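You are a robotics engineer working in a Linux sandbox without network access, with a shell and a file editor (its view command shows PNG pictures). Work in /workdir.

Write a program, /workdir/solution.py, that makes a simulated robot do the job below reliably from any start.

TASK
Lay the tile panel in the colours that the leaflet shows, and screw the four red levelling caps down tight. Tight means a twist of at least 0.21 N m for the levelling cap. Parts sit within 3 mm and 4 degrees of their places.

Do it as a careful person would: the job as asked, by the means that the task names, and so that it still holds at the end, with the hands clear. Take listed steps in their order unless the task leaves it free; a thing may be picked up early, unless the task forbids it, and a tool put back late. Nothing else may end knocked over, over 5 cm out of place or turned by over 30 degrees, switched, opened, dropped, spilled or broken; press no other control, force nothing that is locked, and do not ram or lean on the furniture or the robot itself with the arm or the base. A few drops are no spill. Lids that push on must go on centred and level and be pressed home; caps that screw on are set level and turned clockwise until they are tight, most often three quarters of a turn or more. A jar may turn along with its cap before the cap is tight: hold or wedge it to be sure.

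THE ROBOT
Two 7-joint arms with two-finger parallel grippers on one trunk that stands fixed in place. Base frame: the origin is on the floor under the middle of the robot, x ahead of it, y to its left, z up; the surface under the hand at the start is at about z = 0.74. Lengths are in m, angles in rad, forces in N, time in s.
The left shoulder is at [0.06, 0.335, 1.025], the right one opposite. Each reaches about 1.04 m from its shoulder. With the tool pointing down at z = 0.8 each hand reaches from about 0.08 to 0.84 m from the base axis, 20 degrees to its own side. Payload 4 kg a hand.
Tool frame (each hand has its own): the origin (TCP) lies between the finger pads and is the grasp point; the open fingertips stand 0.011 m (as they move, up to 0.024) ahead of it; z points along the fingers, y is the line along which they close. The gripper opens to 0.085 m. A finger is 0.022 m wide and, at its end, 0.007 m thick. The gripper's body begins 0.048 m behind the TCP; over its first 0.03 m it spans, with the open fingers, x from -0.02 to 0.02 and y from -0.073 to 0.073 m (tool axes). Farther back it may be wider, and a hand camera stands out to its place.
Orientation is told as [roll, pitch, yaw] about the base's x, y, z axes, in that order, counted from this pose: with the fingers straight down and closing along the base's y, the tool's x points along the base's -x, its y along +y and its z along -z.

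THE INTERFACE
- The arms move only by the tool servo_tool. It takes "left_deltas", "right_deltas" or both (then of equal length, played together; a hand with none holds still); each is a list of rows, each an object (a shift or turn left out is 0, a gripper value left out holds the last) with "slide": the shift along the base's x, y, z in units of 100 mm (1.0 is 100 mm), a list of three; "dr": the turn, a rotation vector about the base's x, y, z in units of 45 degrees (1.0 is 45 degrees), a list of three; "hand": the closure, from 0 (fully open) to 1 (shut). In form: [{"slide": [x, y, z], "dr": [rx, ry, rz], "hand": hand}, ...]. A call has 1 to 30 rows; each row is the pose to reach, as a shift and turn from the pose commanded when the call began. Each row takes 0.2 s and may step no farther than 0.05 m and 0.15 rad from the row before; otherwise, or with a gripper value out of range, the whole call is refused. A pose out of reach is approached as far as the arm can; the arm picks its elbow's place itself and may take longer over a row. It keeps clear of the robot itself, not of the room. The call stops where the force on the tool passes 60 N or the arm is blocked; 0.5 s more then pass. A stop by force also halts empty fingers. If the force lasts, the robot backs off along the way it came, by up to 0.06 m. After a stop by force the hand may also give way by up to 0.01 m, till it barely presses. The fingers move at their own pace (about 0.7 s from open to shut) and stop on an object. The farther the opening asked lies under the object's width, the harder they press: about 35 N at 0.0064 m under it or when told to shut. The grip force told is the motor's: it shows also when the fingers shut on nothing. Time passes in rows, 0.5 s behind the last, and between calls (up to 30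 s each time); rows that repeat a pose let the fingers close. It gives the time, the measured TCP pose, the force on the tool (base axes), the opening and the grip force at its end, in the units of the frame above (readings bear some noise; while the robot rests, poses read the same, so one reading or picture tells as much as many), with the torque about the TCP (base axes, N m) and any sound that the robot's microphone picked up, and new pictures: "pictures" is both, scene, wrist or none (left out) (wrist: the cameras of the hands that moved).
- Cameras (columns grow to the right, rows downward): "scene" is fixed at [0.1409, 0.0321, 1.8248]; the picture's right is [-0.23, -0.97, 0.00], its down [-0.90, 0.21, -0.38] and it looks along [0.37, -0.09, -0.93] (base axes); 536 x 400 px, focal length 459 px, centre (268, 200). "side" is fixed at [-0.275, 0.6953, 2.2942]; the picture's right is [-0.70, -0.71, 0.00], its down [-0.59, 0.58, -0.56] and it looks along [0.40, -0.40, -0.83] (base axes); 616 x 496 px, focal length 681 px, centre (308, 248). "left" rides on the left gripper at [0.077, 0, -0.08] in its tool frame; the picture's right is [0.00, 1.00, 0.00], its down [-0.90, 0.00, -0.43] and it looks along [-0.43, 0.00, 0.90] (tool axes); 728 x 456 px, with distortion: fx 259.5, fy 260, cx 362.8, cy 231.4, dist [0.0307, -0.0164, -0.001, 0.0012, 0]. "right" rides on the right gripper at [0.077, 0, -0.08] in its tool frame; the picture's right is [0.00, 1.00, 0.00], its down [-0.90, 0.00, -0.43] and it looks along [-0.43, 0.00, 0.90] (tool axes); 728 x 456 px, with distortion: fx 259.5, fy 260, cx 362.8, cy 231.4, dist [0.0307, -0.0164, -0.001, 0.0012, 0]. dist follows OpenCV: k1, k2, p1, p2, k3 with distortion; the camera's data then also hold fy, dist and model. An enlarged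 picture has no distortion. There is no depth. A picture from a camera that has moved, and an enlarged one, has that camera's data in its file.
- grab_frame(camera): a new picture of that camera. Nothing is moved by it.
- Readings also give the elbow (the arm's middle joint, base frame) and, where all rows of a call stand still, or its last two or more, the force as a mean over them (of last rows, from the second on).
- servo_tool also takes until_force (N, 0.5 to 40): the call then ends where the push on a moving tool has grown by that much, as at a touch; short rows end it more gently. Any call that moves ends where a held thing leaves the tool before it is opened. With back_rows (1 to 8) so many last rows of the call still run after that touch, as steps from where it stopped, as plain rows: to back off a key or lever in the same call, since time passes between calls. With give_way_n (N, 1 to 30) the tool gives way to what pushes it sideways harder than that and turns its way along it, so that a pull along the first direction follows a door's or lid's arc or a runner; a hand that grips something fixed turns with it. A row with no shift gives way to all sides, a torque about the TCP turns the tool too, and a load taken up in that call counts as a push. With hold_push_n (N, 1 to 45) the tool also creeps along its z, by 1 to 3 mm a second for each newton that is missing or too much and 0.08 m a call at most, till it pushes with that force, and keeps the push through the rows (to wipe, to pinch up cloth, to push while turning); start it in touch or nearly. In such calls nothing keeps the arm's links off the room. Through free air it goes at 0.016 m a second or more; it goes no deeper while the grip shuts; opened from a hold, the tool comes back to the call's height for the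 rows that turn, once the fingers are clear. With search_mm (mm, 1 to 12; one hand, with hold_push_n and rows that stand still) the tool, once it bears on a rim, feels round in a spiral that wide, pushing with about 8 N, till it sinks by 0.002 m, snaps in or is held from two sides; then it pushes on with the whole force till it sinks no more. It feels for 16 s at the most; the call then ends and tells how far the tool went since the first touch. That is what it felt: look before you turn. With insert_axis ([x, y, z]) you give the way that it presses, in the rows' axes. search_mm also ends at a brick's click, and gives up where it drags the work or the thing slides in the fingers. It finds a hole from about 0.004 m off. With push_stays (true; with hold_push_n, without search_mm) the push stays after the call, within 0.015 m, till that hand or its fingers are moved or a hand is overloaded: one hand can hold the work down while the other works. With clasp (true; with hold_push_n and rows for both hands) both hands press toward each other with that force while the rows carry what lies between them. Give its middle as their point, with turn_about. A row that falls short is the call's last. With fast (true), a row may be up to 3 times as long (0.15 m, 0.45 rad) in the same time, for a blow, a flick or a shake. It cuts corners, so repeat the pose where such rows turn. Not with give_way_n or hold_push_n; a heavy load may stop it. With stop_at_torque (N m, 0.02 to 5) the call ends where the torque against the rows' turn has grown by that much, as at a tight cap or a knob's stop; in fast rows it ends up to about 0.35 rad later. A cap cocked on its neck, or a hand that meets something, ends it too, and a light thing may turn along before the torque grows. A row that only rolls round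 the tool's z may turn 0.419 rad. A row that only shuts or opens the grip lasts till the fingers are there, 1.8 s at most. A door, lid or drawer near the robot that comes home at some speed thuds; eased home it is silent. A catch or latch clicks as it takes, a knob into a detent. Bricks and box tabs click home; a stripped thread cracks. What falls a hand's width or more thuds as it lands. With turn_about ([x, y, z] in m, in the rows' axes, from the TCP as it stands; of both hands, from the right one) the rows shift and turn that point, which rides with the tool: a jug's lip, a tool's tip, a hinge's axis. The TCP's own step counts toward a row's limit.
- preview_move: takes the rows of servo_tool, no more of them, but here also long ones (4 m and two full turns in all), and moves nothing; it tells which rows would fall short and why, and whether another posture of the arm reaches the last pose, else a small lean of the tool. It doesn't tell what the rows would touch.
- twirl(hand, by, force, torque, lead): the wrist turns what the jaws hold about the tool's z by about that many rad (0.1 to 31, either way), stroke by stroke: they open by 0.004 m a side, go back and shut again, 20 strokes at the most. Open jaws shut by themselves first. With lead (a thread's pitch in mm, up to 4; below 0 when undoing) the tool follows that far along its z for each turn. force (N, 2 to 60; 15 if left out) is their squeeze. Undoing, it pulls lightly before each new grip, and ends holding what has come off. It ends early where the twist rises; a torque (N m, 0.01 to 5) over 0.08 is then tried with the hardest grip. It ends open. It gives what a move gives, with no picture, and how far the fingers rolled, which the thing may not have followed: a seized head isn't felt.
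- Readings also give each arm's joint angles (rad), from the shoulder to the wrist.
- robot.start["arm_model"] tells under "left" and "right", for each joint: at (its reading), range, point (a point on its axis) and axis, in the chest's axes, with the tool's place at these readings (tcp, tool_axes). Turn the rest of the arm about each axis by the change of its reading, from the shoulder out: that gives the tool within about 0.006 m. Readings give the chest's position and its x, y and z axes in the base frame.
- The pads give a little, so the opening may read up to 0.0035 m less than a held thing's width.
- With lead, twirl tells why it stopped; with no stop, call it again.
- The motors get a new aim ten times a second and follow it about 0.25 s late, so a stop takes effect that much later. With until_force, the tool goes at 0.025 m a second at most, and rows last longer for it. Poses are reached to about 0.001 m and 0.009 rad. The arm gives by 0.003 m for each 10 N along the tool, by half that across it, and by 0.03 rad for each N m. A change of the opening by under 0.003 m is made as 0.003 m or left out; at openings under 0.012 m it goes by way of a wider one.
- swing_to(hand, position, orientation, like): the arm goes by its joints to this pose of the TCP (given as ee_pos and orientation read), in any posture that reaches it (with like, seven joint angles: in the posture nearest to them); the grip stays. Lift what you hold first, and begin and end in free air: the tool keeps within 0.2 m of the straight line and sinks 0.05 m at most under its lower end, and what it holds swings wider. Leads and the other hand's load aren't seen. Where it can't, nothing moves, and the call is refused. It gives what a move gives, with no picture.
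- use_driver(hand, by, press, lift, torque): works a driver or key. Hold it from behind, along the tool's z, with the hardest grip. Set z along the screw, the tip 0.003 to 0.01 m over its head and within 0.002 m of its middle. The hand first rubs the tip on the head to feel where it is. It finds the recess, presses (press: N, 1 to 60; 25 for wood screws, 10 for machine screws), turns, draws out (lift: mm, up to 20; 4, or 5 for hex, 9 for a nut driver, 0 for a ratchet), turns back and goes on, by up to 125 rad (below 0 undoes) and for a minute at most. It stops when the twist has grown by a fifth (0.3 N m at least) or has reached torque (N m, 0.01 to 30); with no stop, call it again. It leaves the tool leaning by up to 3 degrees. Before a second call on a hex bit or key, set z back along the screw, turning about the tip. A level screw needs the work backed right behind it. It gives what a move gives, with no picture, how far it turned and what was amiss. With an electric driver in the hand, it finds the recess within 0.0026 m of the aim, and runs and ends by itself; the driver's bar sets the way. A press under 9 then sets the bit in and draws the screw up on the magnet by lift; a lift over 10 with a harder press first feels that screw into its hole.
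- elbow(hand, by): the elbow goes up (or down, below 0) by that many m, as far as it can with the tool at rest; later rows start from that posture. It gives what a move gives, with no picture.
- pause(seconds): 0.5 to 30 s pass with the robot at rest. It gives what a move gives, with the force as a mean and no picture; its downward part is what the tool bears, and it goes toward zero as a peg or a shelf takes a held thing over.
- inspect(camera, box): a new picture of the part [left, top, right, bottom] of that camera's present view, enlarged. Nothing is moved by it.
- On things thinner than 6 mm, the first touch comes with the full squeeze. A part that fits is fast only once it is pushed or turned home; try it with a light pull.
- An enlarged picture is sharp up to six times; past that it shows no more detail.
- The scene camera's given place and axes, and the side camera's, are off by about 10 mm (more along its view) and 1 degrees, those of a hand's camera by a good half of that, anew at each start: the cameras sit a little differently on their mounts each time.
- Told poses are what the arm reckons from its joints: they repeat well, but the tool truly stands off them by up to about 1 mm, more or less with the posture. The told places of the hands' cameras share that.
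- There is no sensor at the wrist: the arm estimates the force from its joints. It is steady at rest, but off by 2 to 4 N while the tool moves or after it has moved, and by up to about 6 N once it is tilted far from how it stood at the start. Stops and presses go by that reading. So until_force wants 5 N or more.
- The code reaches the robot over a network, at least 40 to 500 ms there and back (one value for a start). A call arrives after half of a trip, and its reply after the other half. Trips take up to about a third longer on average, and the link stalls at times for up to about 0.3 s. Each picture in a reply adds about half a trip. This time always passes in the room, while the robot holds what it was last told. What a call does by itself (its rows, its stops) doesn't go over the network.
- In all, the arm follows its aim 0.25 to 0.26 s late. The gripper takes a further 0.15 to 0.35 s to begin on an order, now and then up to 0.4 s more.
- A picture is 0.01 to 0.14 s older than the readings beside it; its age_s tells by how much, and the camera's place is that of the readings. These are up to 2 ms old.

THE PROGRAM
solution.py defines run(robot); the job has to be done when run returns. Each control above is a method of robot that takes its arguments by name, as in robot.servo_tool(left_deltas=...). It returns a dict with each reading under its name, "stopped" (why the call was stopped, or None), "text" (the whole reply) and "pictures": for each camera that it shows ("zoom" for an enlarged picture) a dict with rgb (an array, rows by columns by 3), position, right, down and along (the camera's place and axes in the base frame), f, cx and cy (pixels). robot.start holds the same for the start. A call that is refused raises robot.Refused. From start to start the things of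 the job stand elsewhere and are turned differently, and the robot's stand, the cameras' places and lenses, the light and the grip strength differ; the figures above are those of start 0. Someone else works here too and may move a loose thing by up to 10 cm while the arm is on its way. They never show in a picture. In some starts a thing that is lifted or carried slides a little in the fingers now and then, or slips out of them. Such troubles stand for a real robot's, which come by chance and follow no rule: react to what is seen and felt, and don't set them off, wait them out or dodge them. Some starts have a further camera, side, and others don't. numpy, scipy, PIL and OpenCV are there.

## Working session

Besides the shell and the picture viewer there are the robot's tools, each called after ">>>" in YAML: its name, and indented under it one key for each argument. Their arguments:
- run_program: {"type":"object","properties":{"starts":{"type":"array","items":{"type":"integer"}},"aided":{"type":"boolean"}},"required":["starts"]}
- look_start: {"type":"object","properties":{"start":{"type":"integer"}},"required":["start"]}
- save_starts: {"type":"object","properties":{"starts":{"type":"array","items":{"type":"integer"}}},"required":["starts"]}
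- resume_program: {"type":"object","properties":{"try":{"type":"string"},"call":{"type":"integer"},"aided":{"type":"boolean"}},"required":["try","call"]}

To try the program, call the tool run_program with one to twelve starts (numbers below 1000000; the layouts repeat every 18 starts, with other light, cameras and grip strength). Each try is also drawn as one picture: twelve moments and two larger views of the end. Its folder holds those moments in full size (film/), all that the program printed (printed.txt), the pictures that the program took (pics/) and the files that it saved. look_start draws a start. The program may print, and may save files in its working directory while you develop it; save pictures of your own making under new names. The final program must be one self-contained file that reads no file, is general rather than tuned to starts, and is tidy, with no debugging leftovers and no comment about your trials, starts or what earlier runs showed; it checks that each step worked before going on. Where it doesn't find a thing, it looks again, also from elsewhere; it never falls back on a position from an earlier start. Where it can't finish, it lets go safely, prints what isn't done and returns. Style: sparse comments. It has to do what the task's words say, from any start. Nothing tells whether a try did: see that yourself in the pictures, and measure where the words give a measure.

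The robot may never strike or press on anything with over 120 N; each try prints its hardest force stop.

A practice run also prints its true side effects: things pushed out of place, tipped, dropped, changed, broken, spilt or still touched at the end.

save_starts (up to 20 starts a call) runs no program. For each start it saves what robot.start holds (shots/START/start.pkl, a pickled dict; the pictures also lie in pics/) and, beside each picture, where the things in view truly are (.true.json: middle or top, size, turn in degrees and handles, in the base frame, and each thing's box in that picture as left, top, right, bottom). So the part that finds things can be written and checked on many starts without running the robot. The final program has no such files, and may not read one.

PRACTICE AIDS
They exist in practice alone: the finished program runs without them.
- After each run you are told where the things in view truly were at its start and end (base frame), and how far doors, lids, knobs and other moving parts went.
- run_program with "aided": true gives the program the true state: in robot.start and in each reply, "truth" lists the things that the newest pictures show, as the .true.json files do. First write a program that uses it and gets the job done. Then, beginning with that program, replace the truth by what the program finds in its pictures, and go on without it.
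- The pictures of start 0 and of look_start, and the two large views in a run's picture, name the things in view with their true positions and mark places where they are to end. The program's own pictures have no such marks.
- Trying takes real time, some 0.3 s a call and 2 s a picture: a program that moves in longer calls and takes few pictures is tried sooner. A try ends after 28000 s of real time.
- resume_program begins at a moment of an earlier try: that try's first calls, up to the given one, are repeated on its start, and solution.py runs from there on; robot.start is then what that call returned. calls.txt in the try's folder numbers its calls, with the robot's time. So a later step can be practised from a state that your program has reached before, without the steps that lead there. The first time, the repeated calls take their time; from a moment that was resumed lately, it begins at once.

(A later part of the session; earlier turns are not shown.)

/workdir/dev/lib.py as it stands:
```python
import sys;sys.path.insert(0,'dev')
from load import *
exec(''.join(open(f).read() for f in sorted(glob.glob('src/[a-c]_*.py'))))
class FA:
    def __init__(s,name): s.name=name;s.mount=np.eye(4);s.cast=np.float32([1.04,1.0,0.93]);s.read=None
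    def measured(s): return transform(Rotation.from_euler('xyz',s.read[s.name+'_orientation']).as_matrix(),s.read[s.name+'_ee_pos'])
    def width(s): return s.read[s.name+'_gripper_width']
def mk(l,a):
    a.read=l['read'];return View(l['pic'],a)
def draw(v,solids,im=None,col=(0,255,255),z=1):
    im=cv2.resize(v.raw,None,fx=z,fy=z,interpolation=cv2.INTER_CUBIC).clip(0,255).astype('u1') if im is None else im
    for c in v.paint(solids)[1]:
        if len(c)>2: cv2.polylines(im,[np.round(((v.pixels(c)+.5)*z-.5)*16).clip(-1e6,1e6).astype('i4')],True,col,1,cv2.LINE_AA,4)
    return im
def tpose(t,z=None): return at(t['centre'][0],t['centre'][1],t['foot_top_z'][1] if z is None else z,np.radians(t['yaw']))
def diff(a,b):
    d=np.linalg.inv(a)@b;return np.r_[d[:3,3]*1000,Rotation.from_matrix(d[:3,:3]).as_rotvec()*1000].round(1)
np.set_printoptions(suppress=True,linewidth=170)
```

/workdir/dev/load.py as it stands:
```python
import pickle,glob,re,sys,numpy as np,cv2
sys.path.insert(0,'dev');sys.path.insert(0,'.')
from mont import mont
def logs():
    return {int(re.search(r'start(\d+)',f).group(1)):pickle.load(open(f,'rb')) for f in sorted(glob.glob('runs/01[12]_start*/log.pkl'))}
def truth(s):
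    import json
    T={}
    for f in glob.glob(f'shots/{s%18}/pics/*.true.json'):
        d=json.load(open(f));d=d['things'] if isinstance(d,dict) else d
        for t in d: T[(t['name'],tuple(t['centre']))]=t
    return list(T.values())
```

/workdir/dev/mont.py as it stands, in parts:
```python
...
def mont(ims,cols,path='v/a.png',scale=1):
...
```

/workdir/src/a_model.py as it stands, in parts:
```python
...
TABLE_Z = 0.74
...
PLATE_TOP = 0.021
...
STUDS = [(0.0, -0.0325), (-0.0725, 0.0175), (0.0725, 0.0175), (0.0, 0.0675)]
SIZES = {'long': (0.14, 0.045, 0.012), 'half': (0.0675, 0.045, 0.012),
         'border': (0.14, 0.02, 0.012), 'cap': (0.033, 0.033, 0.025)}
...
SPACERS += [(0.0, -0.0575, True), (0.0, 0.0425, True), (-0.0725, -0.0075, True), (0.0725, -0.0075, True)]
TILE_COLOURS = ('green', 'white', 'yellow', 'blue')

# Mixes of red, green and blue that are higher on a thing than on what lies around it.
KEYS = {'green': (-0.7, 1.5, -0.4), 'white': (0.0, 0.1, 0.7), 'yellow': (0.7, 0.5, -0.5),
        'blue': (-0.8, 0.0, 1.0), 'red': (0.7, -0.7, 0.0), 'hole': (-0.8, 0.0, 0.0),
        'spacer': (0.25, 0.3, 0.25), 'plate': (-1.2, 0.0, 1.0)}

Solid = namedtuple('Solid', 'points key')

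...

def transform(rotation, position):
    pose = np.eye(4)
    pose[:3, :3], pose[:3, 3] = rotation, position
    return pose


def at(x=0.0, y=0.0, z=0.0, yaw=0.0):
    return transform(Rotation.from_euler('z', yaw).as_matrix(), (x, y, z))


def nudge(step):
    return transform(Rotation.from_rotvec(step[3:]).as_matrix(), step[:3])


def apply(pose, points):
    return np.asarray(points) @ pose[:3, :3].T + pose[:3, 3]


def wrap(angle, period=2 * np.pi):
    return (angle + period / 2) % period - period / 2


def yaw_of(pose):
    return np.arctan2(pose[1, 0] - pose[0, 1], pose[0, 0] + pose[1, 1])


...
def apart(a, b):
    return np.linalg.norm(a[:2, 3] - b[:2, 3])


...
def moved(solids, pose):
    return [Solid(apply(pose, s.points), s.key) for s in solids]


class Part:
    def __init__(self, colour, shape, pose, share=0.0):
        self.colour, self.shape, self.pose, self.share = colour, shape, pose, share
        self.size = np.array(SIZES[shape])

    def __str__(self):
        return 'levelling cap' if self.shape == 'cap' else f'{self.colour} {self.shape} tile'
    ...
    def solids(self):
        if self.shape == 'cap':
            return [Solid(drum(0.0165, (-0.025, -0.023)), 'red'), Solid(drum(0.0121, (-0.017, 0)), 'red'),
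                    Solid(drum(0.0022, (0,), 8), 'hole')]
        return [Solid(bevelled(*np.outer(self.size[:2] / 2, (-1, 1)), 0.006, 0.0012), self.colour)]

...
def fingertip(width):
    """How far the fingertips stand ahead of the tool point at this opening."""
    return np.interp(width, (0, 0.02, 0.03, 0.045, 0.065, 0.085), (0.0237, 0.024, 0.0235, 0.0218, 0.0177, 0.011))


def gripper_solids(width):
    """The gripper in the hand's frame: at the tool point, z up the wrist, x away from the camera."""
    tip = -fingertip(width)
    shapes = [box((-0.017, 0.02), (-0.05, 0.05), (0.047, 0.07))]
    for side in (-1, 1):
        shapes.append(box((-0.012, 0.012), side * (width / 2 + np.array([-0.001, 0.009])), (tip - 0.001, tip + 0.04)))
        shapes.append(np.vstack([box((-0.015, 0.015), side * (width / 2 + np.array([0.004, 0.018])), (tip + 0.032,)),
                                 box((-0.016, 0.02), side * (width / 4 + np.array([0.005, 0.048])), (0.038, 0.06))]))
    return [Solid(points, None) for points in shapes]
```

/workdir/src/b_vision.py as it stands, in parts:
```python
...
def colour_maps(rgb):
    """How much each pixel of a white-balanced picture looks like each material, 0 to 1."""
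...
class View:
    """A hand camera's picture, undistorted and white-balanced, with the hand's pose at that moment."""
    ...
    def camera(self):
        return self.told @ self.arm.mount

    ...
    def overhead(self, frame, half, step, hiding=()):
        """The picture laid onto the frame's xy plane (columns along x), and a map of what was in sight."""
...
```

```bash
cd /workdir && cat > src/d_leaflet.py <<'E'


def cap_dots(rgb):
    """The middles of the red dots in a picture that is balanced on the paper."""
    log = np.log(cv2.GaussianBlur(rgb, (0, 0), 1.0) + 0.02)
    red = (log[..., 0] - log[..., 1] > 0.5) & (log[..., 2] - log[..., 1] > -0.35)
    _, _, stats, middles = cv2.connectedComponentsWithStats(red.astype(np.uint8))
    return middles[(stats[:, 4] >= 6) & (stats[:, 4] < 600)]


def read_pattern(picture):
    """The seats' colours in the leaflet's view of the finished panel, or None. Its four caps give the scale."""
    rgb = picture['rgb'].astype(np.float32)
    grey = rgb.min(-1)
    rgb /= np.median(rgb[grey > np.percentile(grey, 92)], axis=0)
    dots = cap_dots(rgb)[:40]
    spots = np.array([[(u + a * SIZES[shape][0], v + b * SIZES[shape][1], 1) for a in np.linspace(-0.35, 0.35, 6)
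                       for b in (-0.2, 0, 0.2)] for shape, u, v in SEATS])
    inks = np.log([INKS[colour] for colour in TILE_COLOURS])
    best, colours = 0.85, None
    for (near, far), (one, other) in itertools.permutations(itertools.combinations(dots, 2), 2):
        across, along = far - near, other - one
        if np.linalg.norm(near + far - one - other) > 0.15 * np.linalg.norm(across) or not 1 < np.hypot(*along) / np.hypot(*across) < 3:
            continue
        if along[0] * across[1] > along[1] * across[0]:
            one, other = other, one
        for corners in ([near, one, other, far], [far, other, one, near]):
            where = spots @ np.linalg.lstsq(np.c_[STUDS, np.ones(4)], np.array(corners), rcond=None)[0]
            seen = np.log(cv2.remap(rgb, where.astype(np.float32), None, cv2.INTER_LINEAR) + 0.02)
            off = seen[:, :, None] - inks
            off -= 0.6 * off.mean(-1, keepdims=True)
            votes = (np.linalg.norm(off, axis=-1) < 0.2).mean(1)
            read = [TILE_COLOURS[k] for k in votes.argmax(1)]
            borders = all((colour == 'blue') == (shape == 'border') for colour, (shape, _, _) in zip(read, SEATS))
            if borders and votes.max(1).min() > 0.6 and votes.max(1).mean() > best:
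                best, colours = votes.max(1).mean(), read
    return colours
E
cat > dev/t9.py <<'E'
from lib import *
exec(open('src/d_leaflet.py').read())
LL=logs();A=[];ims=[]
for s,L in LL.items():
    for l in L:
        if l['tag']!='leafz': continue
        rgb=l['pic']['rgb'].astype('f4');grey=rgb.min(-1);rgb/=np.median(rgb[grey>np.percentile(grey,92)],axis=0)
        d=cap_dots(rgb)
        im=l['pic']['rgb'].copy()
        for p in d: cv2.circle(im,tuple(int(x) for x in p),6,(0,255,255),1)
        ims.append(im[100:330,:500])
        if s<110: continue
        f=d[np.argsort(d[:,0])];f=f[(f[:,1]>140)&(f[:,1]<300)][:4]
        if len(f)<4: continue
        o=f[[0,3]];m=f[1:3][np.argsort(f[1:3,1])]
        M=np.linalg.lstsq(np.c_[STUDS,np.ones(4)],np.array([m[0],o[1],o[0],m[1]]),rcond=None)[0]
        print(s,len(d),[ (100*cv2.blur(rgb,(3,1))[tuple(np.round(np.array([u+0.02,v,1])@M).astype(int)[::-1])]).round().astype(int).tolist() for _,u,v in SEATS[:4]+SEATS[7:8]])
mont(ims,3)
E
python3 dev/t9.py
```

```text
110 20 [[52, 56, 39], [81, 79, 75], [80, 78, 73], [72, 55, 29], [25, 31, 42]]
112 22 [[52, 57, 40], [80, 77, 72], [82, 80, 74], [70, 53, 26], [27, 32, 42]]
113 23 [[52, 57, 39], [83, 80, 75], [82, 80, 74], [73, 55, 28], [26, 32, 42]]
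114 13 [[55, 59, 40], [80, 78, 72], [83, 80, 75], [73, 56, 28], [30, 34, 43]]
115 15 [[62, 66, 46], [86, 84, 78], [90, 87, 82], [79, 63, 32], [34, 39, 48]]
116 22 [[55, 61, 43], [82, 80, 75], [83, 81, 76], [74, 59, 30], [28, 35, 46]]
117 22 [[52, 57, 38], [81, 79, 73], [79, 77, 70], [72, 54, 26], [27, 32, 43]]
118 25 [[64, 68, 45], [91, 88, 81], [88, 86, 79], [82, 65, 32], [33, 38, 48]]
119 23 [[51, 56, 39], [77, 76, 71], [80, 78, 74], [71, 54, 28], [26, 33, 43]]
120 17 [[59, 63, 44], [84, 81, 76], [88, 85, 81], [76, 60, 31], [32, 37, 48]]
121 18 [[59, 63, 42], [85, 83, 75], [88, 86, 78], [79, 61, 30], [34, 39, 48]]
123 15 [[57, 62, 43], [85, 82, 77], [88, 85, 81], [76, 59, 30], [31, 36, 47]]
125 21 [[51, 56, 39], [76, 74, 69], [80, 78, 73], [69, 52, 26], [26, 32, 42]]
```

View /workdir/v/a.png

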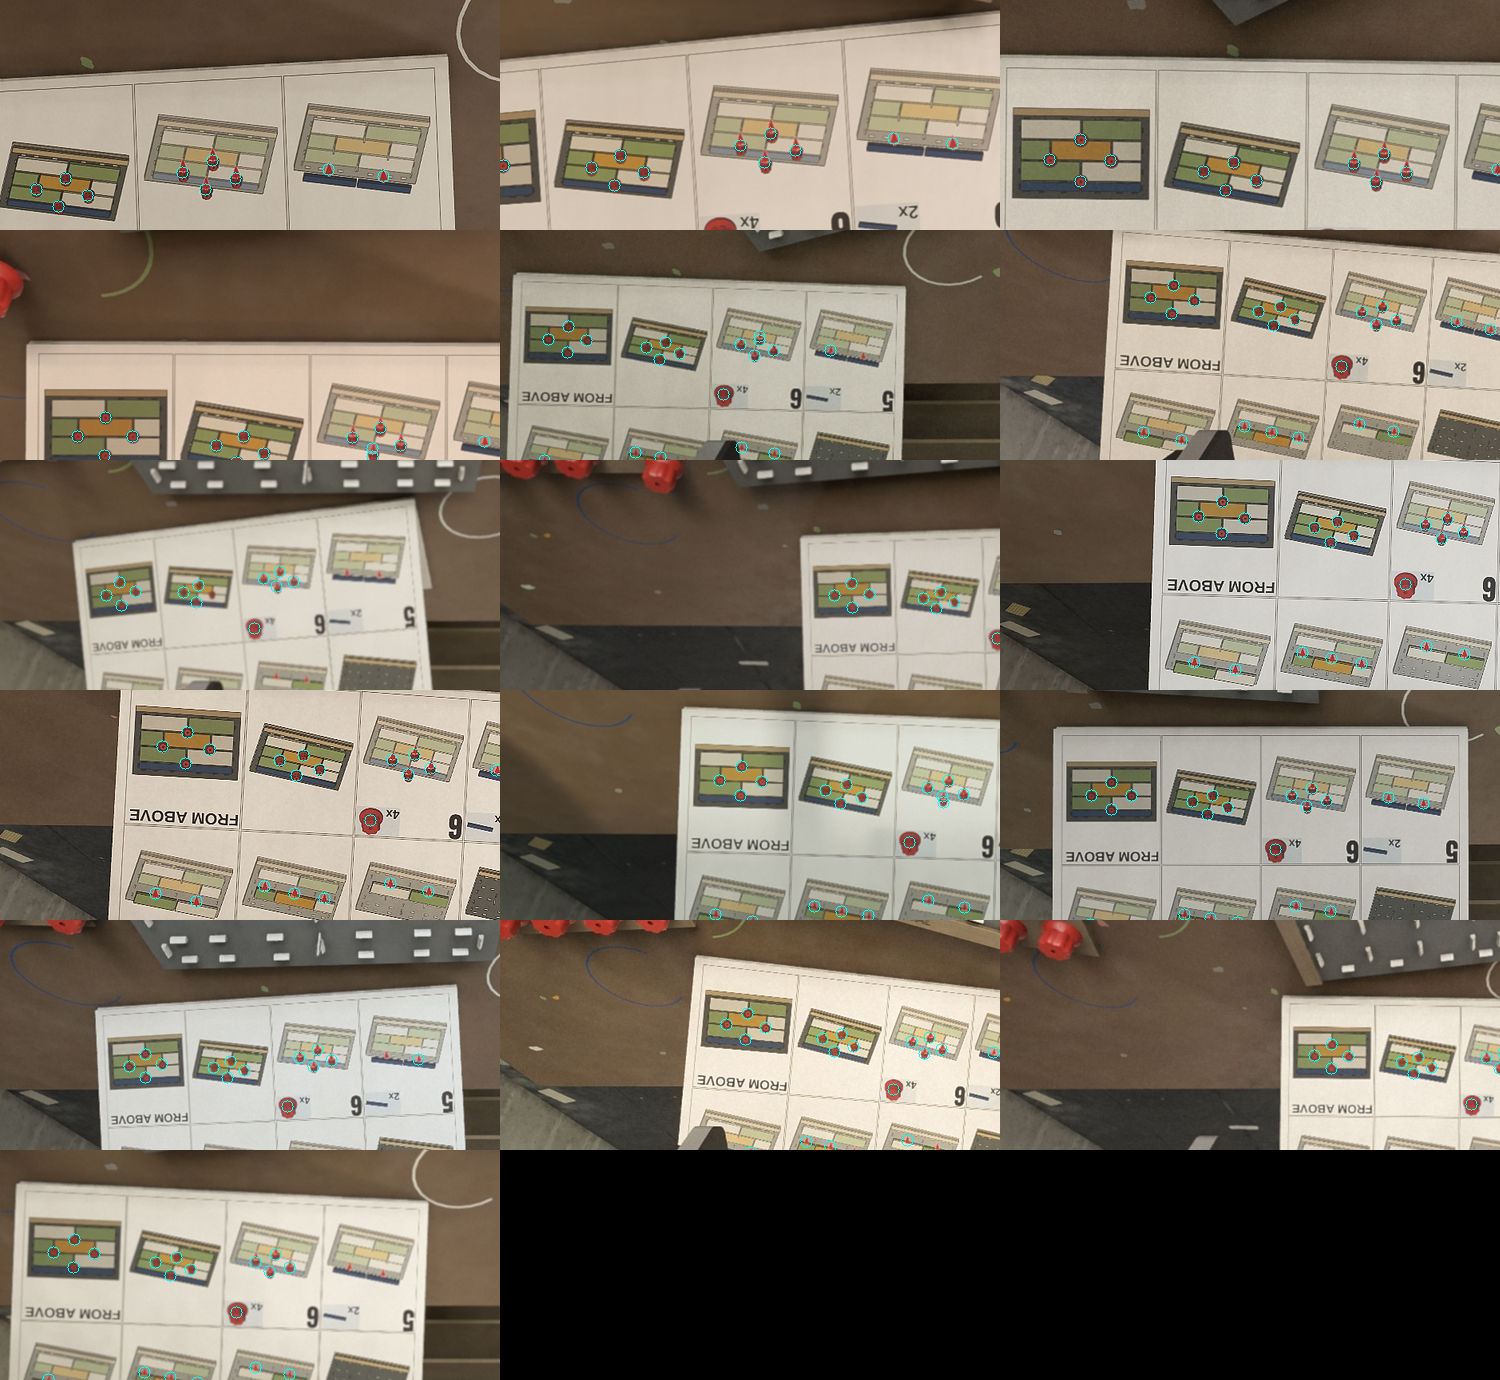

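```bash
cd /workdir && python3 - <<'E'
s=open('src/a_model.py').read()
s=s.replace("""TILE_COLOURS = ('green', 'white', 'yellow', 'blue')
""","""TILE_COLOURS = ('green', 'white', 'yellow', 'blue')

# The leaflet's inks as shares of the paper's red, green and blue.
INKS = {'green': (0.56, 0.6, 0.42), 'white': (0.83, 0.81, 0.75), 'yellow': (0.75, 0.58, 0.29), 'blue': (0.29, 0.35, 0.45)}
""")
open('src/a_model.py','w').write(s)
s=open('src/d_leaflet.py').read()
s=s.replace("np.log([INKS[colour] for colour in TILE_COLOURS])","np.log(np.array([INKS[colour] for colour in TILE_COLOURS]) + 0.02)")
s=s.replace("best, colours = votes.max(1).mean(), read\n","best, colours = votes.max(1).mean(), read\n")
open('src/d_leaflet.py','w').write(s)
E
cat > dev/t9.py <<'E'
from lib import *
import time
exec(open('src/d_leaflet.py').read().replace('return colours','return colours and "".join(c[0] for c in colours),round(best,2)'))
LL=logs()
for s,L in LL.items():
    t=time.time()
    print(s,[read_pattern(l['pic']) for l in L if l['tag'] in('leafz','leaf')],round(time.time()-t,1))
E
python3 dev/t9.py
```

```text
108 [(None, 0.85), ('gwwygwgbb', np.float64(0.87))] 0.1
109 [(None, 0.85), ('gwwygwgbb', np.float64(0.9))] 0.2
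110 [(None, 0.85), ('gwwygwgbb', np.float64(1.0))] 0.3
111 [(None, 0.85), ('gwwygwgbb', np.float64(1.0))] 0.2
112 [(None, 0.85), ('gwwygwgbb', np.float64(0.99))] 0.5
113 [(None, 0.85), ('gwwygwgbb', np.float64(1.0))] 0.5
114 [(None, 0.85), ('gwwygwgbb', np.float64(1.0))] 0.1
115 [(None, 0.85), ('gwwygwgbb', np.float64(1.0))] 0.1
116 [(None, 0.85), ('gwwygwgbb', np.float64(0.99))] 0.5
117 [('gwwygwgbb', np.float64(0.99)), ('gwwygwgbb', np.float64(1.0))] 0.5
118 [(None, 0.85), ('gwwygwgbb', np.float64(1.0))] 0.8
119 [(None, 0.85), ('gwwygwgbb', np.float64(1.0))] 0.6
120 [(None, 0.85), ('gwwygwgbb', np.float64(1.0))] 0.2
121 [(None, 0.85), ('gwwygwgbb', np.float64(1.0))] 0.2
123 [(None, 0.85), ('gwwygwgbb', np.float64(1.0))] 0.1
125 [(None, 0.85), ('gwwygwgbb', np.float64(1.0))] 0.4
```

```bash
cd /workdir && cat > /tmp/l.py <<'E'
import pickle,numpy as np
s=pickle.load(open('shots/0/start.pkl','rb'));P=s['pictures']
def ray(c,u,v):
    p=P[c];d=np.array(p['along'])+np.array(p['right'])*(u-p['cx'])/p['f']+np.array(p['down'])*(v-p['cy'])/p['f'];return np.array(p['position']),d/np.linalg.norm(d)
def tri(a,b):
    A=0;B=0
    for o,d in(a,b): M=np.eye(3)-np.outer(d,d);A=A+M;B=B+M@o
    return np.linalg.solve(A,B).round(3)
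print(tri(ray('scene',133,41),ray('side',137,139)),tri(ray('scene',305,12),ray('side',250,53)))
o,d=ray('side',187,229);print(o+d*(0.74-o[2])/d[2])
E
python3 /tmp/l.py; python3 - <<'E'
import re
t=open('/workdir/tl.txt').read().split('== ')[1:]
for b in t:
    L=b.split('\n');print(L[0].split()[0],[re.sub(r', 0.7\d+\].*?\] ',' ',l.split(' [',1)[1]).rsplit(' 0 [',1)[0] for l in L if 'board' in l])
E
```

```text
[0.886 0.159 1.028] [ 0.851 -0.213  1.084]
[0.76515008 0.14574855 0.74      ]
0 ['0.549, 0.33 -97.0', '0.549, -0.347 -85.0', '0.535, 0.013 -89.0']
1 ['0.551, 0.375 -96.0', '0.531, -0.271 -98.0', '0.543, 0.08 167.0']
2 ['0.54, 0.42 -90.0', '0.558, -0.228 -90.0', '0.57, 0.098 -61.0']
3 ['0.667, 0.448 -97.0', '0.636, -0.241 -93.0', '0.598, 0.086 -82.0']
4 ['0.595, 0.31 -98.0', '0.573, -0.34 -94.0', '0.596, 0.007 -163.0']
5 ['0.581, 0.393 -77.0', '0.59, -0.256 -84.0', '0.579, 0.069 174.0']
6 ['0.637, -0.362 -76.0', '0.696, 0.007 -89.0']
7 ['0.624, 0.46 -94.0', '0.637, -0.224 -89.0', '0.667, 0.084 -83.0']
8 ['0.485, -0.283 -85.0', '0.479, -0.01 -168.0']
9 ['0.509, 0.285 -93.0', '0.556, -0.393 -90.0', '0.577, -0.055 95.0']
10 ['0.539, -0.253 -75.0', '0.547, 0.157 169.0']
11 ['0.595, 0.309 -98.0', '0.6, -0.368 -92.0', '0.603, -0.075 -6.0']
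12 ['0.629, -0.272 -92.0', '0.712, 0.022 -88.0']
13 ['0.611, 0.422 -87.0', '0.629, -0.209 -87.0', '0.64, 0.102 70.0']
14 ['0.645, 0.372 -87.0', '0.64, -0.289 -89.0', '0.607, 0.061 -88.0']
15 ['0.648, -0.278 -102.0', '0.664, 0.075 9.0']
16 ['0.593, 0.355 -105.0', '0.595, -0.329 -98.0', '0.629, 0.02 -97.0']
17 ['0.58, 0.196 -89.0', '0.591, -0.363 -87.0', '0.58, -0.068 -171.0']
```

```bash
cd /workdir && ls runs/007_start0 | head -30; cat dev/t8.py | head -40; cat dev/t7.py | head -30
```

```text
calls.txt
film
film.png
p000_left.pkl
p001_left.pkl
p002_left.pkl
p003_left.pkl
p004_left.pkl
p005_left.pkl
p006_left.pkl
p007_left.pkl
p008_left.pkl
p009_left.pkl
p010_right.pkl
p011_right.pkl
p012_right.pkl
p013_right.pkl
p014_right.pkl
p015_right.pkl
p016_right.pkl
p017_right.pkl
p018_right.pkl
p019_right.pkl
p020_right.pkl
pics
printed.txt
solution.py
from lib import *
exec(open('dev/t6.py').read().split('tags=')[0])
from collections import defaultdict
for keys in ({},{'green':(-0.7,1.5,-0.4),'yellow':(0.7,0.5,-0.5),'blue':(-0.8,0,1.0),'red':(0.9,-0.5,-0.1)},{'green':(-0.4,1.3,-0.3),'yellow':(0.6,0.5,-0.3),'blue':(-0.7,0,1.1),'white':(0.1,0.2,0.5),'red':(0.8,-0.3,-0.5)}):
  KEYS.update(keys);S=defaultdict(list)
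  for (s,h),(m,c,B) in CAL.items():
    a=FA(h);a.mount,a.cast=m,c;T=[p for p in map(tp,truth(s)) if p]
    for l in LL[s]:
        if l['hand']!=h or not l['tag'].startswith('near'): continue
        v=mk(l,a);p=min(T,key=lambda p:apart(p.pose,v.hand))
        if p.tilt: continue
        g=at(*p.pose[:2,3],p.pose[2,3]+B[2,3]-0.761,yaw_of(v.hand));so=p.solids()
        b,q=v.fit(so,g,(.003,.003,1e-5,1e-5,1e-5,.02),0.003)
        pts,pl,w,n=v.edges(so,b,0.001,());ic=np.linalg.inv(v.camera)@b;m_=np.sum(apply(ic,pts)*pl,1);N=pl@ic[:3,:3]
        if p.shape=='cap':
            r=np.hypot(*pts[:,:2].T);off=-m_/np.sum(N[:,:2]*pts[:,:2]/r[:,None],1)*1000
            S['cap'].append([np.median(off[x]) if x.any() else 0 for x in(r>0.015,(r<0.015)&(r>0.005),r<0.005)]+[q]);continue
        o=[]
        for ax,sg in((1,1),(1,-1),(0,1),(0,-1)):
            sel=(abs(N[:,ax])>abs(N[:,1-ax]))&(pts[:,ax]*sg>0);o.append(np.median(-m_[sel]/N[sel,ax])*sg*1000)
        S[p.colour+p.shape].append([o[0]+o[1],o[2]+o[3]])
  print(keys)
  for k,x in S.items(): print('  ',k,len(x),np.percentile(x,[0,50,100],axis=0).T.round(2).tolist())
from lib import *
exec(open('dev/t6.py').read().split('tags=')[0])
ims=[]
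def crop(v,p,z=4,pad=14):
    im=draw(v,[],z=z);im2=draw(v,moved(p.solids(),p.pose),z=z);px=v.pixels(apply(np.linalg.inv(v.camera)@p.pose,p.solids()[0].points))
    x0,y0=((px.min(0)-pad)*z).clip(0).astype(int);x1,y1=((px.max(0)+pad)*z).astype(int)
    return im[y0:y1,x0:x1][:760,:360],im2[y0:y1,x0:x1][:760,:360]
for s,h,tag,col in((116,'right','near yellow','yellow'),(110,'right','side','yellow')):
    a=FA(h);a.mount,a.cast,B=CAL[s,h];v=mk([l for l in LL[s] if l['hand']==h and l['tag']==tag][0],a)
    p=[p for p in map(tp,truth(s)) if p and p.colour==col][0];p.pose,q=v.fit(p.solids(),p.pose,(.002,.002,1e-4,1e-4,1e-4,.02));ims+=crop(v,p,3 if 'near' in tag else 5)
D=[pickle.load(open(f,'rb')) for f in sorted(glob.glob('runs/004_start0/p0*.pkl'))]
mont(ims,4)
```

```bash
cd /workdir && python3 - <<'E'
import pickle
d=pickle.load(open('runs/007_start0/p001_left.pkl','rb'));print(type(d),d.keys() if isinstance(d,dict) else len(d))
for k,v in d.items():
    print(k,type(v), list(v.keys())[:12] if isinstance(v,dict) else '')
E
```

```text
<class 'dict'> dict_keys(['pic', 'cam', 'box', 'read', 'truth'])
pic <class 'dict'> ['position', 'right', 'down', 'along', 'f', 'cx', 'cy', 'fy', 'dist', 'model', 'age_s', 'rgb']
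cam <class 'str'> 
box <class 'NoneType'> 
read <class 'dict'> ['stopped', 'text', 'clock', 'left_ee_pos', 'left_orientation', 'left_force', 'left_torque', 'left_gripper_width', 'left_grip_force', 'left_joint angles', 'left_elbow', 'right_ee_pos']
truth <class 'list'> 
```

```bash
cd /workdir && cat > dev/t10.py <<'E'
from lib import *
MO={'right':nudge(np.array([-2.59,1.18,-1.57,0.11,11.94,-6.24])/1000),'left':nudge(np.array([-2.47,0.91,-6.88,-1.04,5.0,11.98])/1000)}
ims=[]
for i in (1,2,6,7,11,12,16):
    f=glob.glob(f'runs/007_start0/p{i:03d}*.pkl')[0];d=pickle.load(open(f,'rb'));a=FA(d['cam']);a.mount=MO[a.name];v=mk(d,a)
    T=[t for t in d['truth'] if ('tile' in t['name'] or 'cap' in t['name']) and 'board' not in t['name']];t=max(T,key=lambda t:t['centre'][2])
    n=t['name'].split();sh={'wall':'long'}.get(n[1],n[1]);p=Part('red' if sh=='cap' else n[0],sh,tpose(t))
    H=np.linalg.inv(v.hand)@p.pose;H0=at(H[0,3],0,-(fingertip(v.width)-(0.012 if sh=='cap' else 0.005)))
    out=[]
    for dx in(0,0.004,-0.008):
        b,q=v.fit(p.solids(),v.hand@at(dx)@H0,(0.01,0.0005,0.002,0.003,0.05,0.004),0.003);out.append((diff(v.hand,b).tolist(),round(q,2)))
    print(i,p,(H[:3,3]*1000).round(1),*out,sep='\n   ')
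    b,q=v.fit(p.solids(),v.hand@H0,(0.01,0.0005,0.002,0.003,0.05,0.004),0.003)
    ims.append(draw(v,moved(p.solids(),b)))
mont(ims[1::2]+ims[-1:],2)
E
python3 dev/t10.py
```

```text
1
   green long tile
   [ -1.4  -0.8 -17. ]
   ([0.2, 0.6, -19.1, 0.1, -23.5, -0.3], np.float64(0.94))
   ([0.2, 0.6, -19.1, 0.1, -23.5, -0.3], np.float64(0.94))
   ([0.2, 0.6, -19.1, 0.1, -23.5, -0.3], np.float64(0.94))
2
   green long tile
   [ -0.5  -0.1 -17.4]
   ([1.0, 0.6, -19.1, 0.1, -23.1, -0.2], np.float64(0.93))
   ([1.0, 0.6, -19.1, 0.1, -23.1, -0.2], np.float64(0.93))
   ([-4.8, 0.4, -17.6, 0.1, -60.3, -2.6], np.float64(0.63))
6
   white long tile
   [ -1.5   0.  -16.6]
   ([-0.4, 0.6, -18.3, 0.1, -20.0, -3.2], np.float64(0.93))
   ([-0.3, 0.6, -18.3, 0.1, -20.0, -3.2], np.float64(0.93))
   ([-0.4, 0.6, -18.3, 0.1, -20.1, -3.2], np.float64(0.93))Traceback (most recent call last):
  File "/workdir/dev/t10.py", line 7, in <module>
    n=t['name'].split();sh={'wall':'long'}.get(n[1],n[1]);p=Part('red' if sh=='cap' else n[0],sh,tpose(t))
                                                            ~~~~^^^^^^^^^^^^^^^^^^^^^^^^^^^^^^^^^^^^^^^^^^
  File "<string>", line 105, in __init__
KeyError: 'leaflet'
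```

View /workdir/v/a.png

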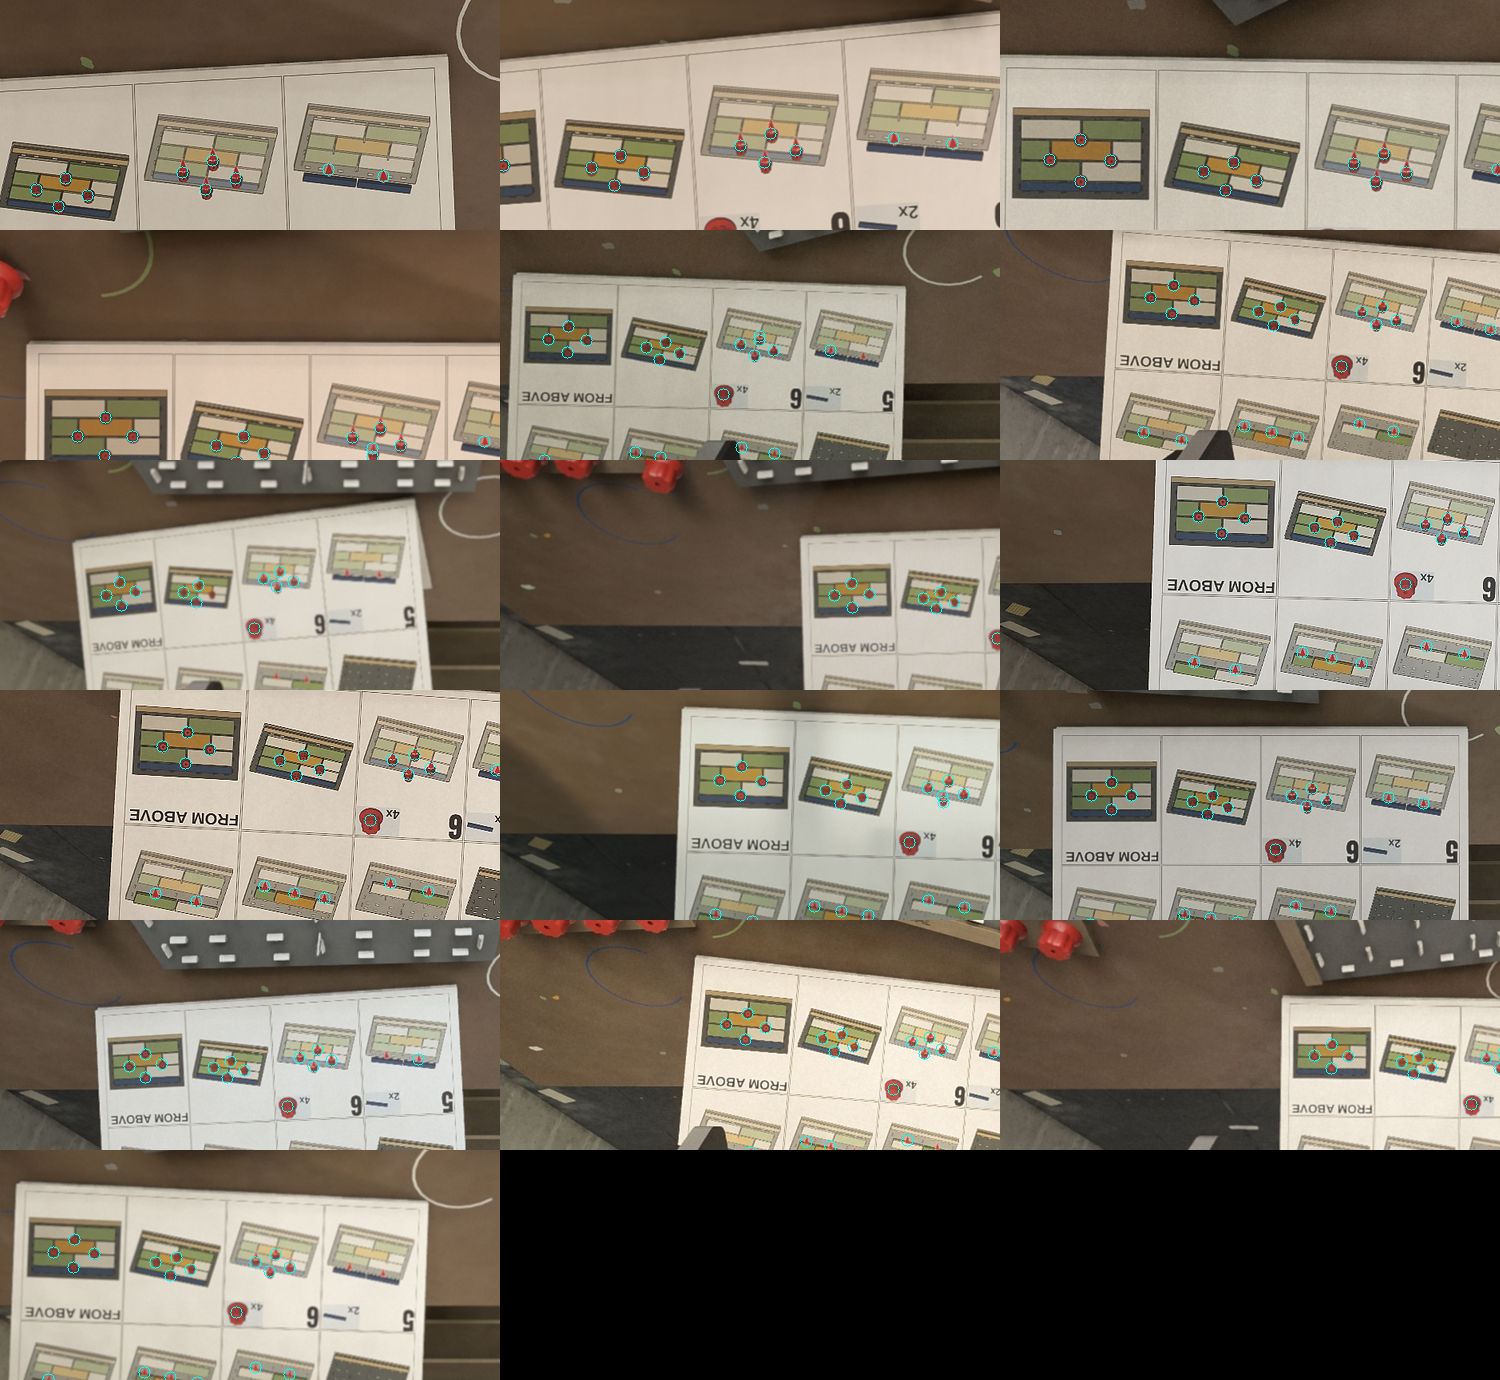

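```bash
cd /workdir && sed -i "s/and 'board' not in t\['name'\]\]/and 'board' not in t['name'] and 'leaf' not in t['name']];[print(t) for t in d['truth'] if 'leaf' in t['name']]/" dev/t10.py && python3 dev/t10.py | tail -22 | cut -c1-300
```

```text
   [ -2.   -0.4 -17.4]
   ([-0.2, 0.3, -17.7, 0.1, -7.2, -2.0], np.float64(0.91))
   ([-0.2, 0.3, -17.7, 0.1, -7.2, -2.0], np.float64(0.91))
   ([-4.1, 0.3, -16.8, 0.1, -33.2, -1.0], np.float64(0.66))
11
   yellow long tile
   [-16.3   0.5 -16.7]
   ([-16.9, -0.9, -17.8, -0.2, -12.8, 1.9], np.float64(0.83))
   ([-16.9, -0.9, -17.8, -0.3, -12.7, 1.9], np.float64(0.83))
   ([-16.9, -0.9, -17.8, -0.3, -13.1, 1.9], np.float64(0.84))
12
   yellow long tile
   [-16.8  -0.4 -16.8]
   ([-16.8, -1.4, -17.7, -0.4, -13.6, 1.2], np.float64(0.81))
   ([-16.8, -1.4, -17.7, -0.4, -13.5, 1.2], np.float64(0.81))
   ([-16.8, -1.4, -17.7, -0.4, -14.0, 1.2], np.float64(0.81))
16
   levelling cap
   [  0.3   0.2 -11.3]
   ([0.1, -0.7, -11.5, -0.6, -0.6, 0.0], np.float64(0.64))
   ([0.2, -0.7, -11.7, -0.6, 3.2, -0.0], np.float64(0.61))
   ([0.0, -0.7, -11.5, -0.6, -2.7, 0.0], np.float64(0.38))
```

View /workdir/v/a.png

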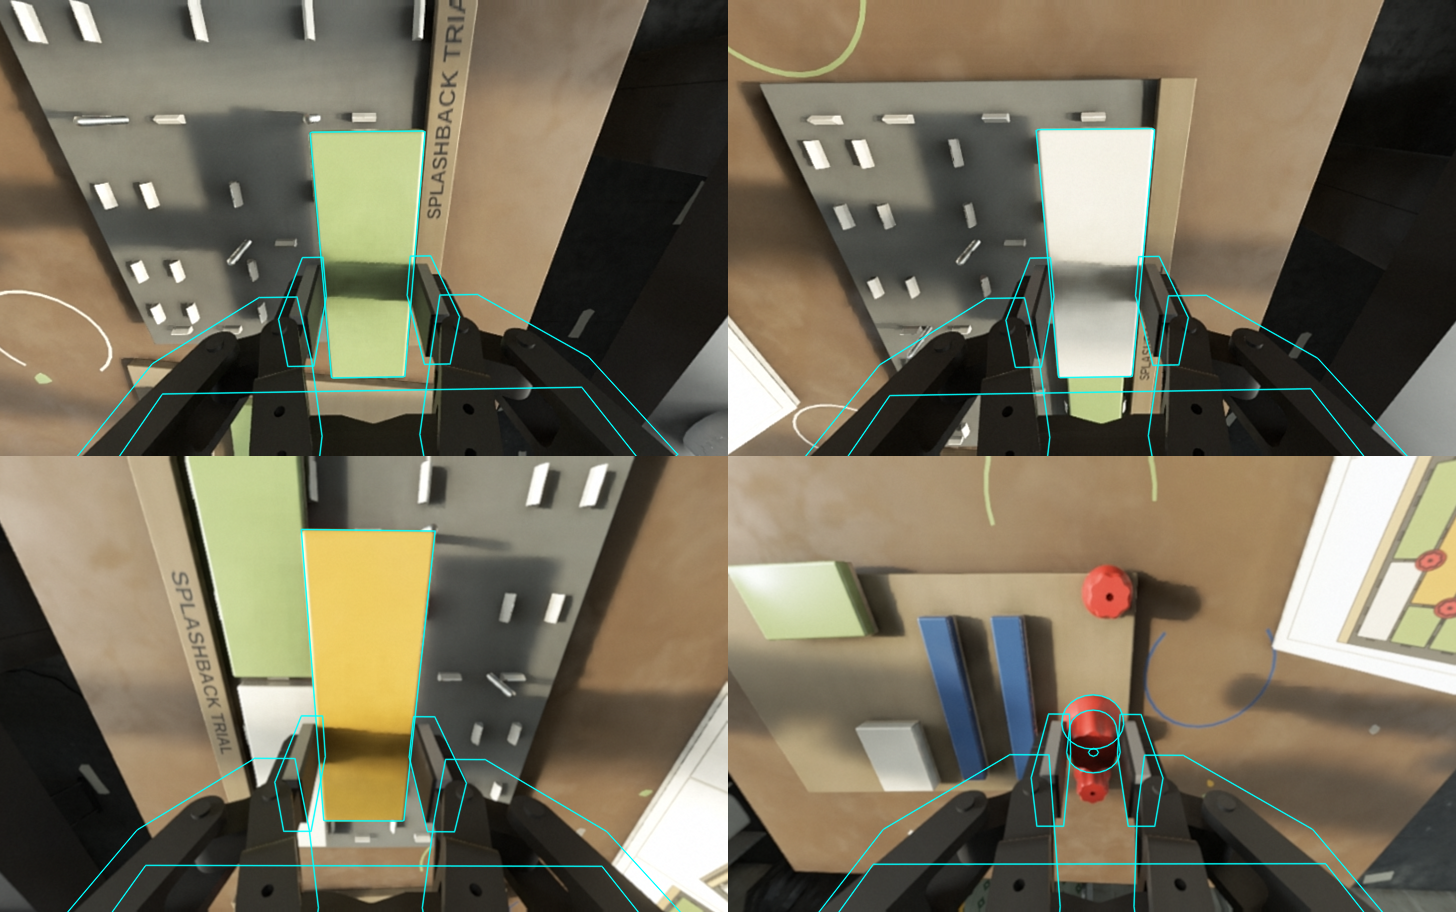

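```bash
cd /workdir && cat > src/e_arm.py <<'E'


def raised(pose, by):
    return at(z=by) @ pose


def lean_of(pose):
    return Rotation.from_matrix((pose @ at(yaw=-yaw_of(pose)))[:3, :3]).as_rotvec()


def leaning(pose, lean):
    return transform(Rotation.from_rotvec(lean).as_matrix() @ pose[:3, :3], pose[:3, 3])


def steps(start, end, stride=0.04, turn=None):
    """Poses from start to end that are no more than one row apart."""
    turn = wrap(yaw_of(end) - yaw_of(start)) if turn is None else turn
    shift, lean = (end - start)[:3, 3], lean_of(end) - lean_of(start)
    count = int(max(np.linalg.norm(shift) / stride, np.hypot(turn, np.linalg.norm(lean)) / 0.135)) + 1
    return [leaning(at(*start[:3, 3] + shift * k, yaw_of(start) + turn * k), lean_of(start) + lean * k)
            for k in np.arange(1, count + 1) / count]


class Arm:
    def __init__(self, robot, name):
        self.robot, self.name, self.side = robot, name, 1 if name == 'left' else -1
        self.reading = robot.start
        self.shoulder = robot.start['chest position'] + np.dot((0.06, 0.335 * self.side, 0), robot.start['chest axes'])
        self.aim, self.held, self.leaflet = self.measured(), None, None
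        self.mount, self.cast = np.eye(4), np.float32((1.04, 1, 0.93))

    def call(self, tool, **arguments):
        self.reading = getattr(self.robot, tool)(**arguments)
        return self.reading['stopped']

    def measured(self):
        rotation = Rotation.from_euler('xyz', self.reading[f'{self.name}_orientation'])
        return transform(rotation.as_matrix(), self.reading[f'{self.name}_ee_pos'])

    def width(self):
        return self.reading[f'{self.name}_gripper_width']

    def roll(self):
        return self.reading[f'{self.name}_joint angles'][6]

    def bearing(self, pose):
        return np.arctan2(*(pose[:3, 3] - self.shoulder)[1::-1])

    def roll_at(self, pose):
        """About where the last joint will stand at a pose."""
        turn = yaw_of(pose) - yaw_of(self.aim) - self.bearing(pose) + self.bearing(self.aim)
        return wrap(self.roll() - self.side * turn)

    def rolled(self, position, roll):
        """The upright pose at which the last joint will stand at about this angle."""
        return at(*position, self.side * (self.roll_at(at(*position)) - roll))

    def stretch(self, pose):
        return np.linalg.norm(apply(pose, (0, 0, WRIST)) - self.shoulder)

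    def room(self, pose):
        """How far the hand stays from the leaflet."""
        if self.leaflet is None:
            return 1.0
        points = apply(pose, HAND_OUTLINE)
        points[:, 0] -= LEAFLET_LEAN * (points[:, 2] - TABLE_Z)
        return min(-cv2.pointPolygonTest(self.leaflet, tuple(point[:2]), True) for point in points)

    def eased(self, pose):
        """The pose, leant toward the shoulder as far as it takes to reach it."""
        bearing = self.bearing(pose)
        return leaning(pose, max(self.stretch(pose) - REACH, 0) / WRIST * np.array([np.sin(bearing), -np.cos(bearing), 0]))

    def follow(self, path, opening=None, **options):
        """Run through the poses. Returns why the hand stopped short, or None."""
        for first in range(0, len(path), 30):
            rows = [{'slide': ((pose - self.aim)[:3, 3] * 10).tolist(),
                     'dr': (Rotation.from_matrix(pose[:3, :3] @ self.aim[:3, :3].T).as_rotvec() * 4 / np.pi).tolist()}
                    for pose in path[first:first + 30]]
            if opening is not None:
                rows[0]['hand'] = float(np.clip(1 - opening / FULL_OPENING, 0, 1))
            stopped = self.call('servo_tool', **{f'{self.name}_deltas': rows}, **options)
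            stopped = stopped or next((key for key in self.reading if 'out of reach' in key), None)
            self.aim = self.measured() if stopped else path[first + len(rows) - 1]
            if self.held and (self.width() < self.held.girth - 0.005 or 'left the' in (stopped or '')):
                raise Dropped(self)
            if stopped:
                return stopped
        return None

    def move(self, goal, opening=None):
        """Go through free air, round the leaflet and within the last joint's range."""
        turn = self.bearing(goal) - self.bearing(self.aim) - self.side * (self.roll_at(goal) - self.roll())
        way = steps(self.aim, goal, turn=turn)
        margin = min(0.025, self.room(self.aim), self.room(goal))
        path = [self.aim]
        for pose in way:
            for _ in range(20):
                if self.room(pose) < margin - 0.001:
                    pose = at(x=-0.008) @ pose
            path += steps(path[-1], self.eased(pose), 0.048)
        stopped = self.follow(path[1:] + path[-1:], opening)
        if np.linalg.norm((self.measured() - self.aim)[:3, 3]) > 0.001:
            self.aim = self.measured()
        return stopped

    def look(self, goal=None, opening=None):
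        if goal is not None:
            self.move(goal, opening)
        return View(self.robot.grab_frame(camera=self.name)['pictures'][self.name], self)

    def grip(self, opening):
        self.follow([self.aim], opening)

    def lift(self, z):
        if z > self.aim[2, 3]:
            self.move(raised(self.aim, z - self.aim[2, 3]))

    def lower(self, goal, early):
        """Go down gently till the hand touches. A stop more than `early` above the goal is tried again."""
        for _ in range(3):
            before = self.measured()[2, 3]
            if not self.follow(steps(self.aim, goal, 0.0016), until_force=6):
                break
            if self.aim[2, 3] - goal[2, 3] < early or before - self.aim[2, 3] < 0.002:
                break
        return self.measured()[2, 3] - goal[2, 3]

    def park(self):
        spot = (0.38, 0.5 * self.side, 1.0)
        if np.linalg.norm(self.aim[:3, 3] - spot) > 0.01:
            self.move(self.rolled(spot, np.clip(self.roll(), -2, 2)))
E
python3 - <<'E'
s=open('/workdir/src/a_model.py').read()
s=s.replace('''Solid = namedtuple''','''# The hand's frame is at the tool point, z up the wrist, x away from the camera.
FULL_OPENING = 0.085
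WRIST = 0.31
REACH = 0.728
HAND_OUTLINE = [(-0.1, -0.045, 0.06), (-0.1, 0.045, 0.06), (0, -0.07, 0.04), (0, 0.07, 0.04), (0.05, 0, 0.08)]
LEAFLET_LEAN = 0.36

Solid = namedtuple''')
s=s.replace('''def transform(''','''class Dropped(Exception):
    """A part has left the fingers."""


def transform(''')
s=s.replace("""        self.size = np.array(SIZES[shape])
""","""        self.size = np.array(SIZES[shape])
        self.girth = 0.0245 if shape == 'cap' else self.size[1]
""")
s=s.replace('''    """The gripper in the hand's frame: at the tool point, z up the wrist, x away from the camera."""\n''','')
open('/workdir/src/a_model.py','w').write(s)
E
cat >> src/d_leaflet.py <<'E'


def find_leaflet(view, board):
    """The outline of the table that the leaflet covers from this view, or None. Its near side is the leaflet's foot."""
    step, frame = 0.004, at(board[0, 3] + 0.25, board[1, 3], board[2, 3] - PLATE_TOP)
    rgb, seen = view.overhead(frame, (0.3, 0.5), step)
    white = (colour_maps(rgb)['white'] > 0.5).astype(np.uint8)
    contours, _ = cv2.findContours(cv2.morphologyEx(white, cv2.MORPH_OPEN, np.ones((2, 2))), cv2.RETR_EXTERNAL, cv2.CHAIN_APPROX_SIMPLE)
    sheet = max(contours, key=cv2.contourArea, default=None)
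    if sheet is None or cv2.contourArea(sheet) * step ** 2 < 0.03:
        return None
    solid = cv2.morphologyEx(cv2.fillPoly(np.zeros_like(white), [sheet], 1), cv2.MORPH_OPEN, np.ones((15, 15)))
    outline = cv2.convexHull(cv2.findNonZero(solid))[:, 0]
    return ((outline - (np.array(seen.shape[::-1]) - 1) / 2) * step + frame[:2, 3]).astype(np.float32)


def bare_table(views, frame, half, step):
    """A map of where the pictures show plain wood with no edge across it."""
    plain, rough = False, False
    for view in views:
        rgb, seen = view.overhead(frame, half, step)
        rgb = cv2.medianBlur(rgb.clip(0, 255).astype(np.uint8), 7).astype(np.float32)
        log = np.log(rgb + 5)
        contrast = cv2.morphologyEx(np.dstack([log.mean(-1), 3 * (log[..., 0] - log[..., 1])]), cv2.MORPH_GRADIENT, np.ones((3, 3)))
        good = (colour_maps(rgb)['wood'] > 0.3) & (contrast.max(-1) < 0.1)
        seen = cv2.erode(seen.astype(np.uint8), np.ones((7, 7))) > 0
        plain, rough = plain | (seen & good), rough | (seen & ~good)
    return plain & ~rough
E
cat > dev/t11.py <<'E'
from lib import *
exec(open('src/d_leaflet.py').read())
CAL=pickle.load(open('dev/cal.pkl','rb'));LL=logs();ims=[]
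for s,L in LL.items():
    V=[]
    for l in L:
        if (s,l['hand']) not in CAL: continue
        a=FA(l['hand']);a.mount,a.cast,B=CAL[s,a.name]
        if l['tag']=='leaf': lf=find_leaflet(mk(l,a),B)
        if l['tag']=='mid': V.append(mk(l,a))
    fr=at(0.55,0,0.74);m=bare_table(V,fr,(0.3,0.35),0.003)
    im=V[0].overhead(fr,(0.3,0.35),0.003)[0]
    for v in V[1:]: i2=v.overhead(fr,(0.3,0.35),0.003)[0];im=np.where(im.sum(-1,keepdims=True)>0,im,i2)
    im=im.clip(0,255).astype('u1');im[m,1]=im[m,1]//2+110
    cv2.polylines(im,[np.round((lf-fr[:2,3])/0.003+[100,117]).astype('i4')],True,(255,0,255))
    ims.append(im[::-1,::-1].transpose(1,0,2))
    st=apply(B,np.c_[STUDS,np.zeros(4)]);print(s,lf[:,0].min().round(3),min(-cv2.pointPolygonTest(lf,tuple(p[:2]),True) for p in st).__round__(3),end=' | ')
mont(ims,4,scale=1.6)
E
python3 dev/t11.py
```

```text
108 0.783 0.184 | 109 0.766 0.159 | 110 0.791 0.166 | 111 0.842 0.178 | 112 0.836 0.182 | 113 0.784 0.151 | 114 0.85 0.093 | 115 0.872 0.151 | 116 0.75 0.196 | 117 0.76 0.15 | 118 0.79 0.182 | 119 0.83 0.153 | 120 0.886 0.111 | 121 0.834 0.184 | 123 0.893 0.161 | 125 0.83 0.18 | 
```

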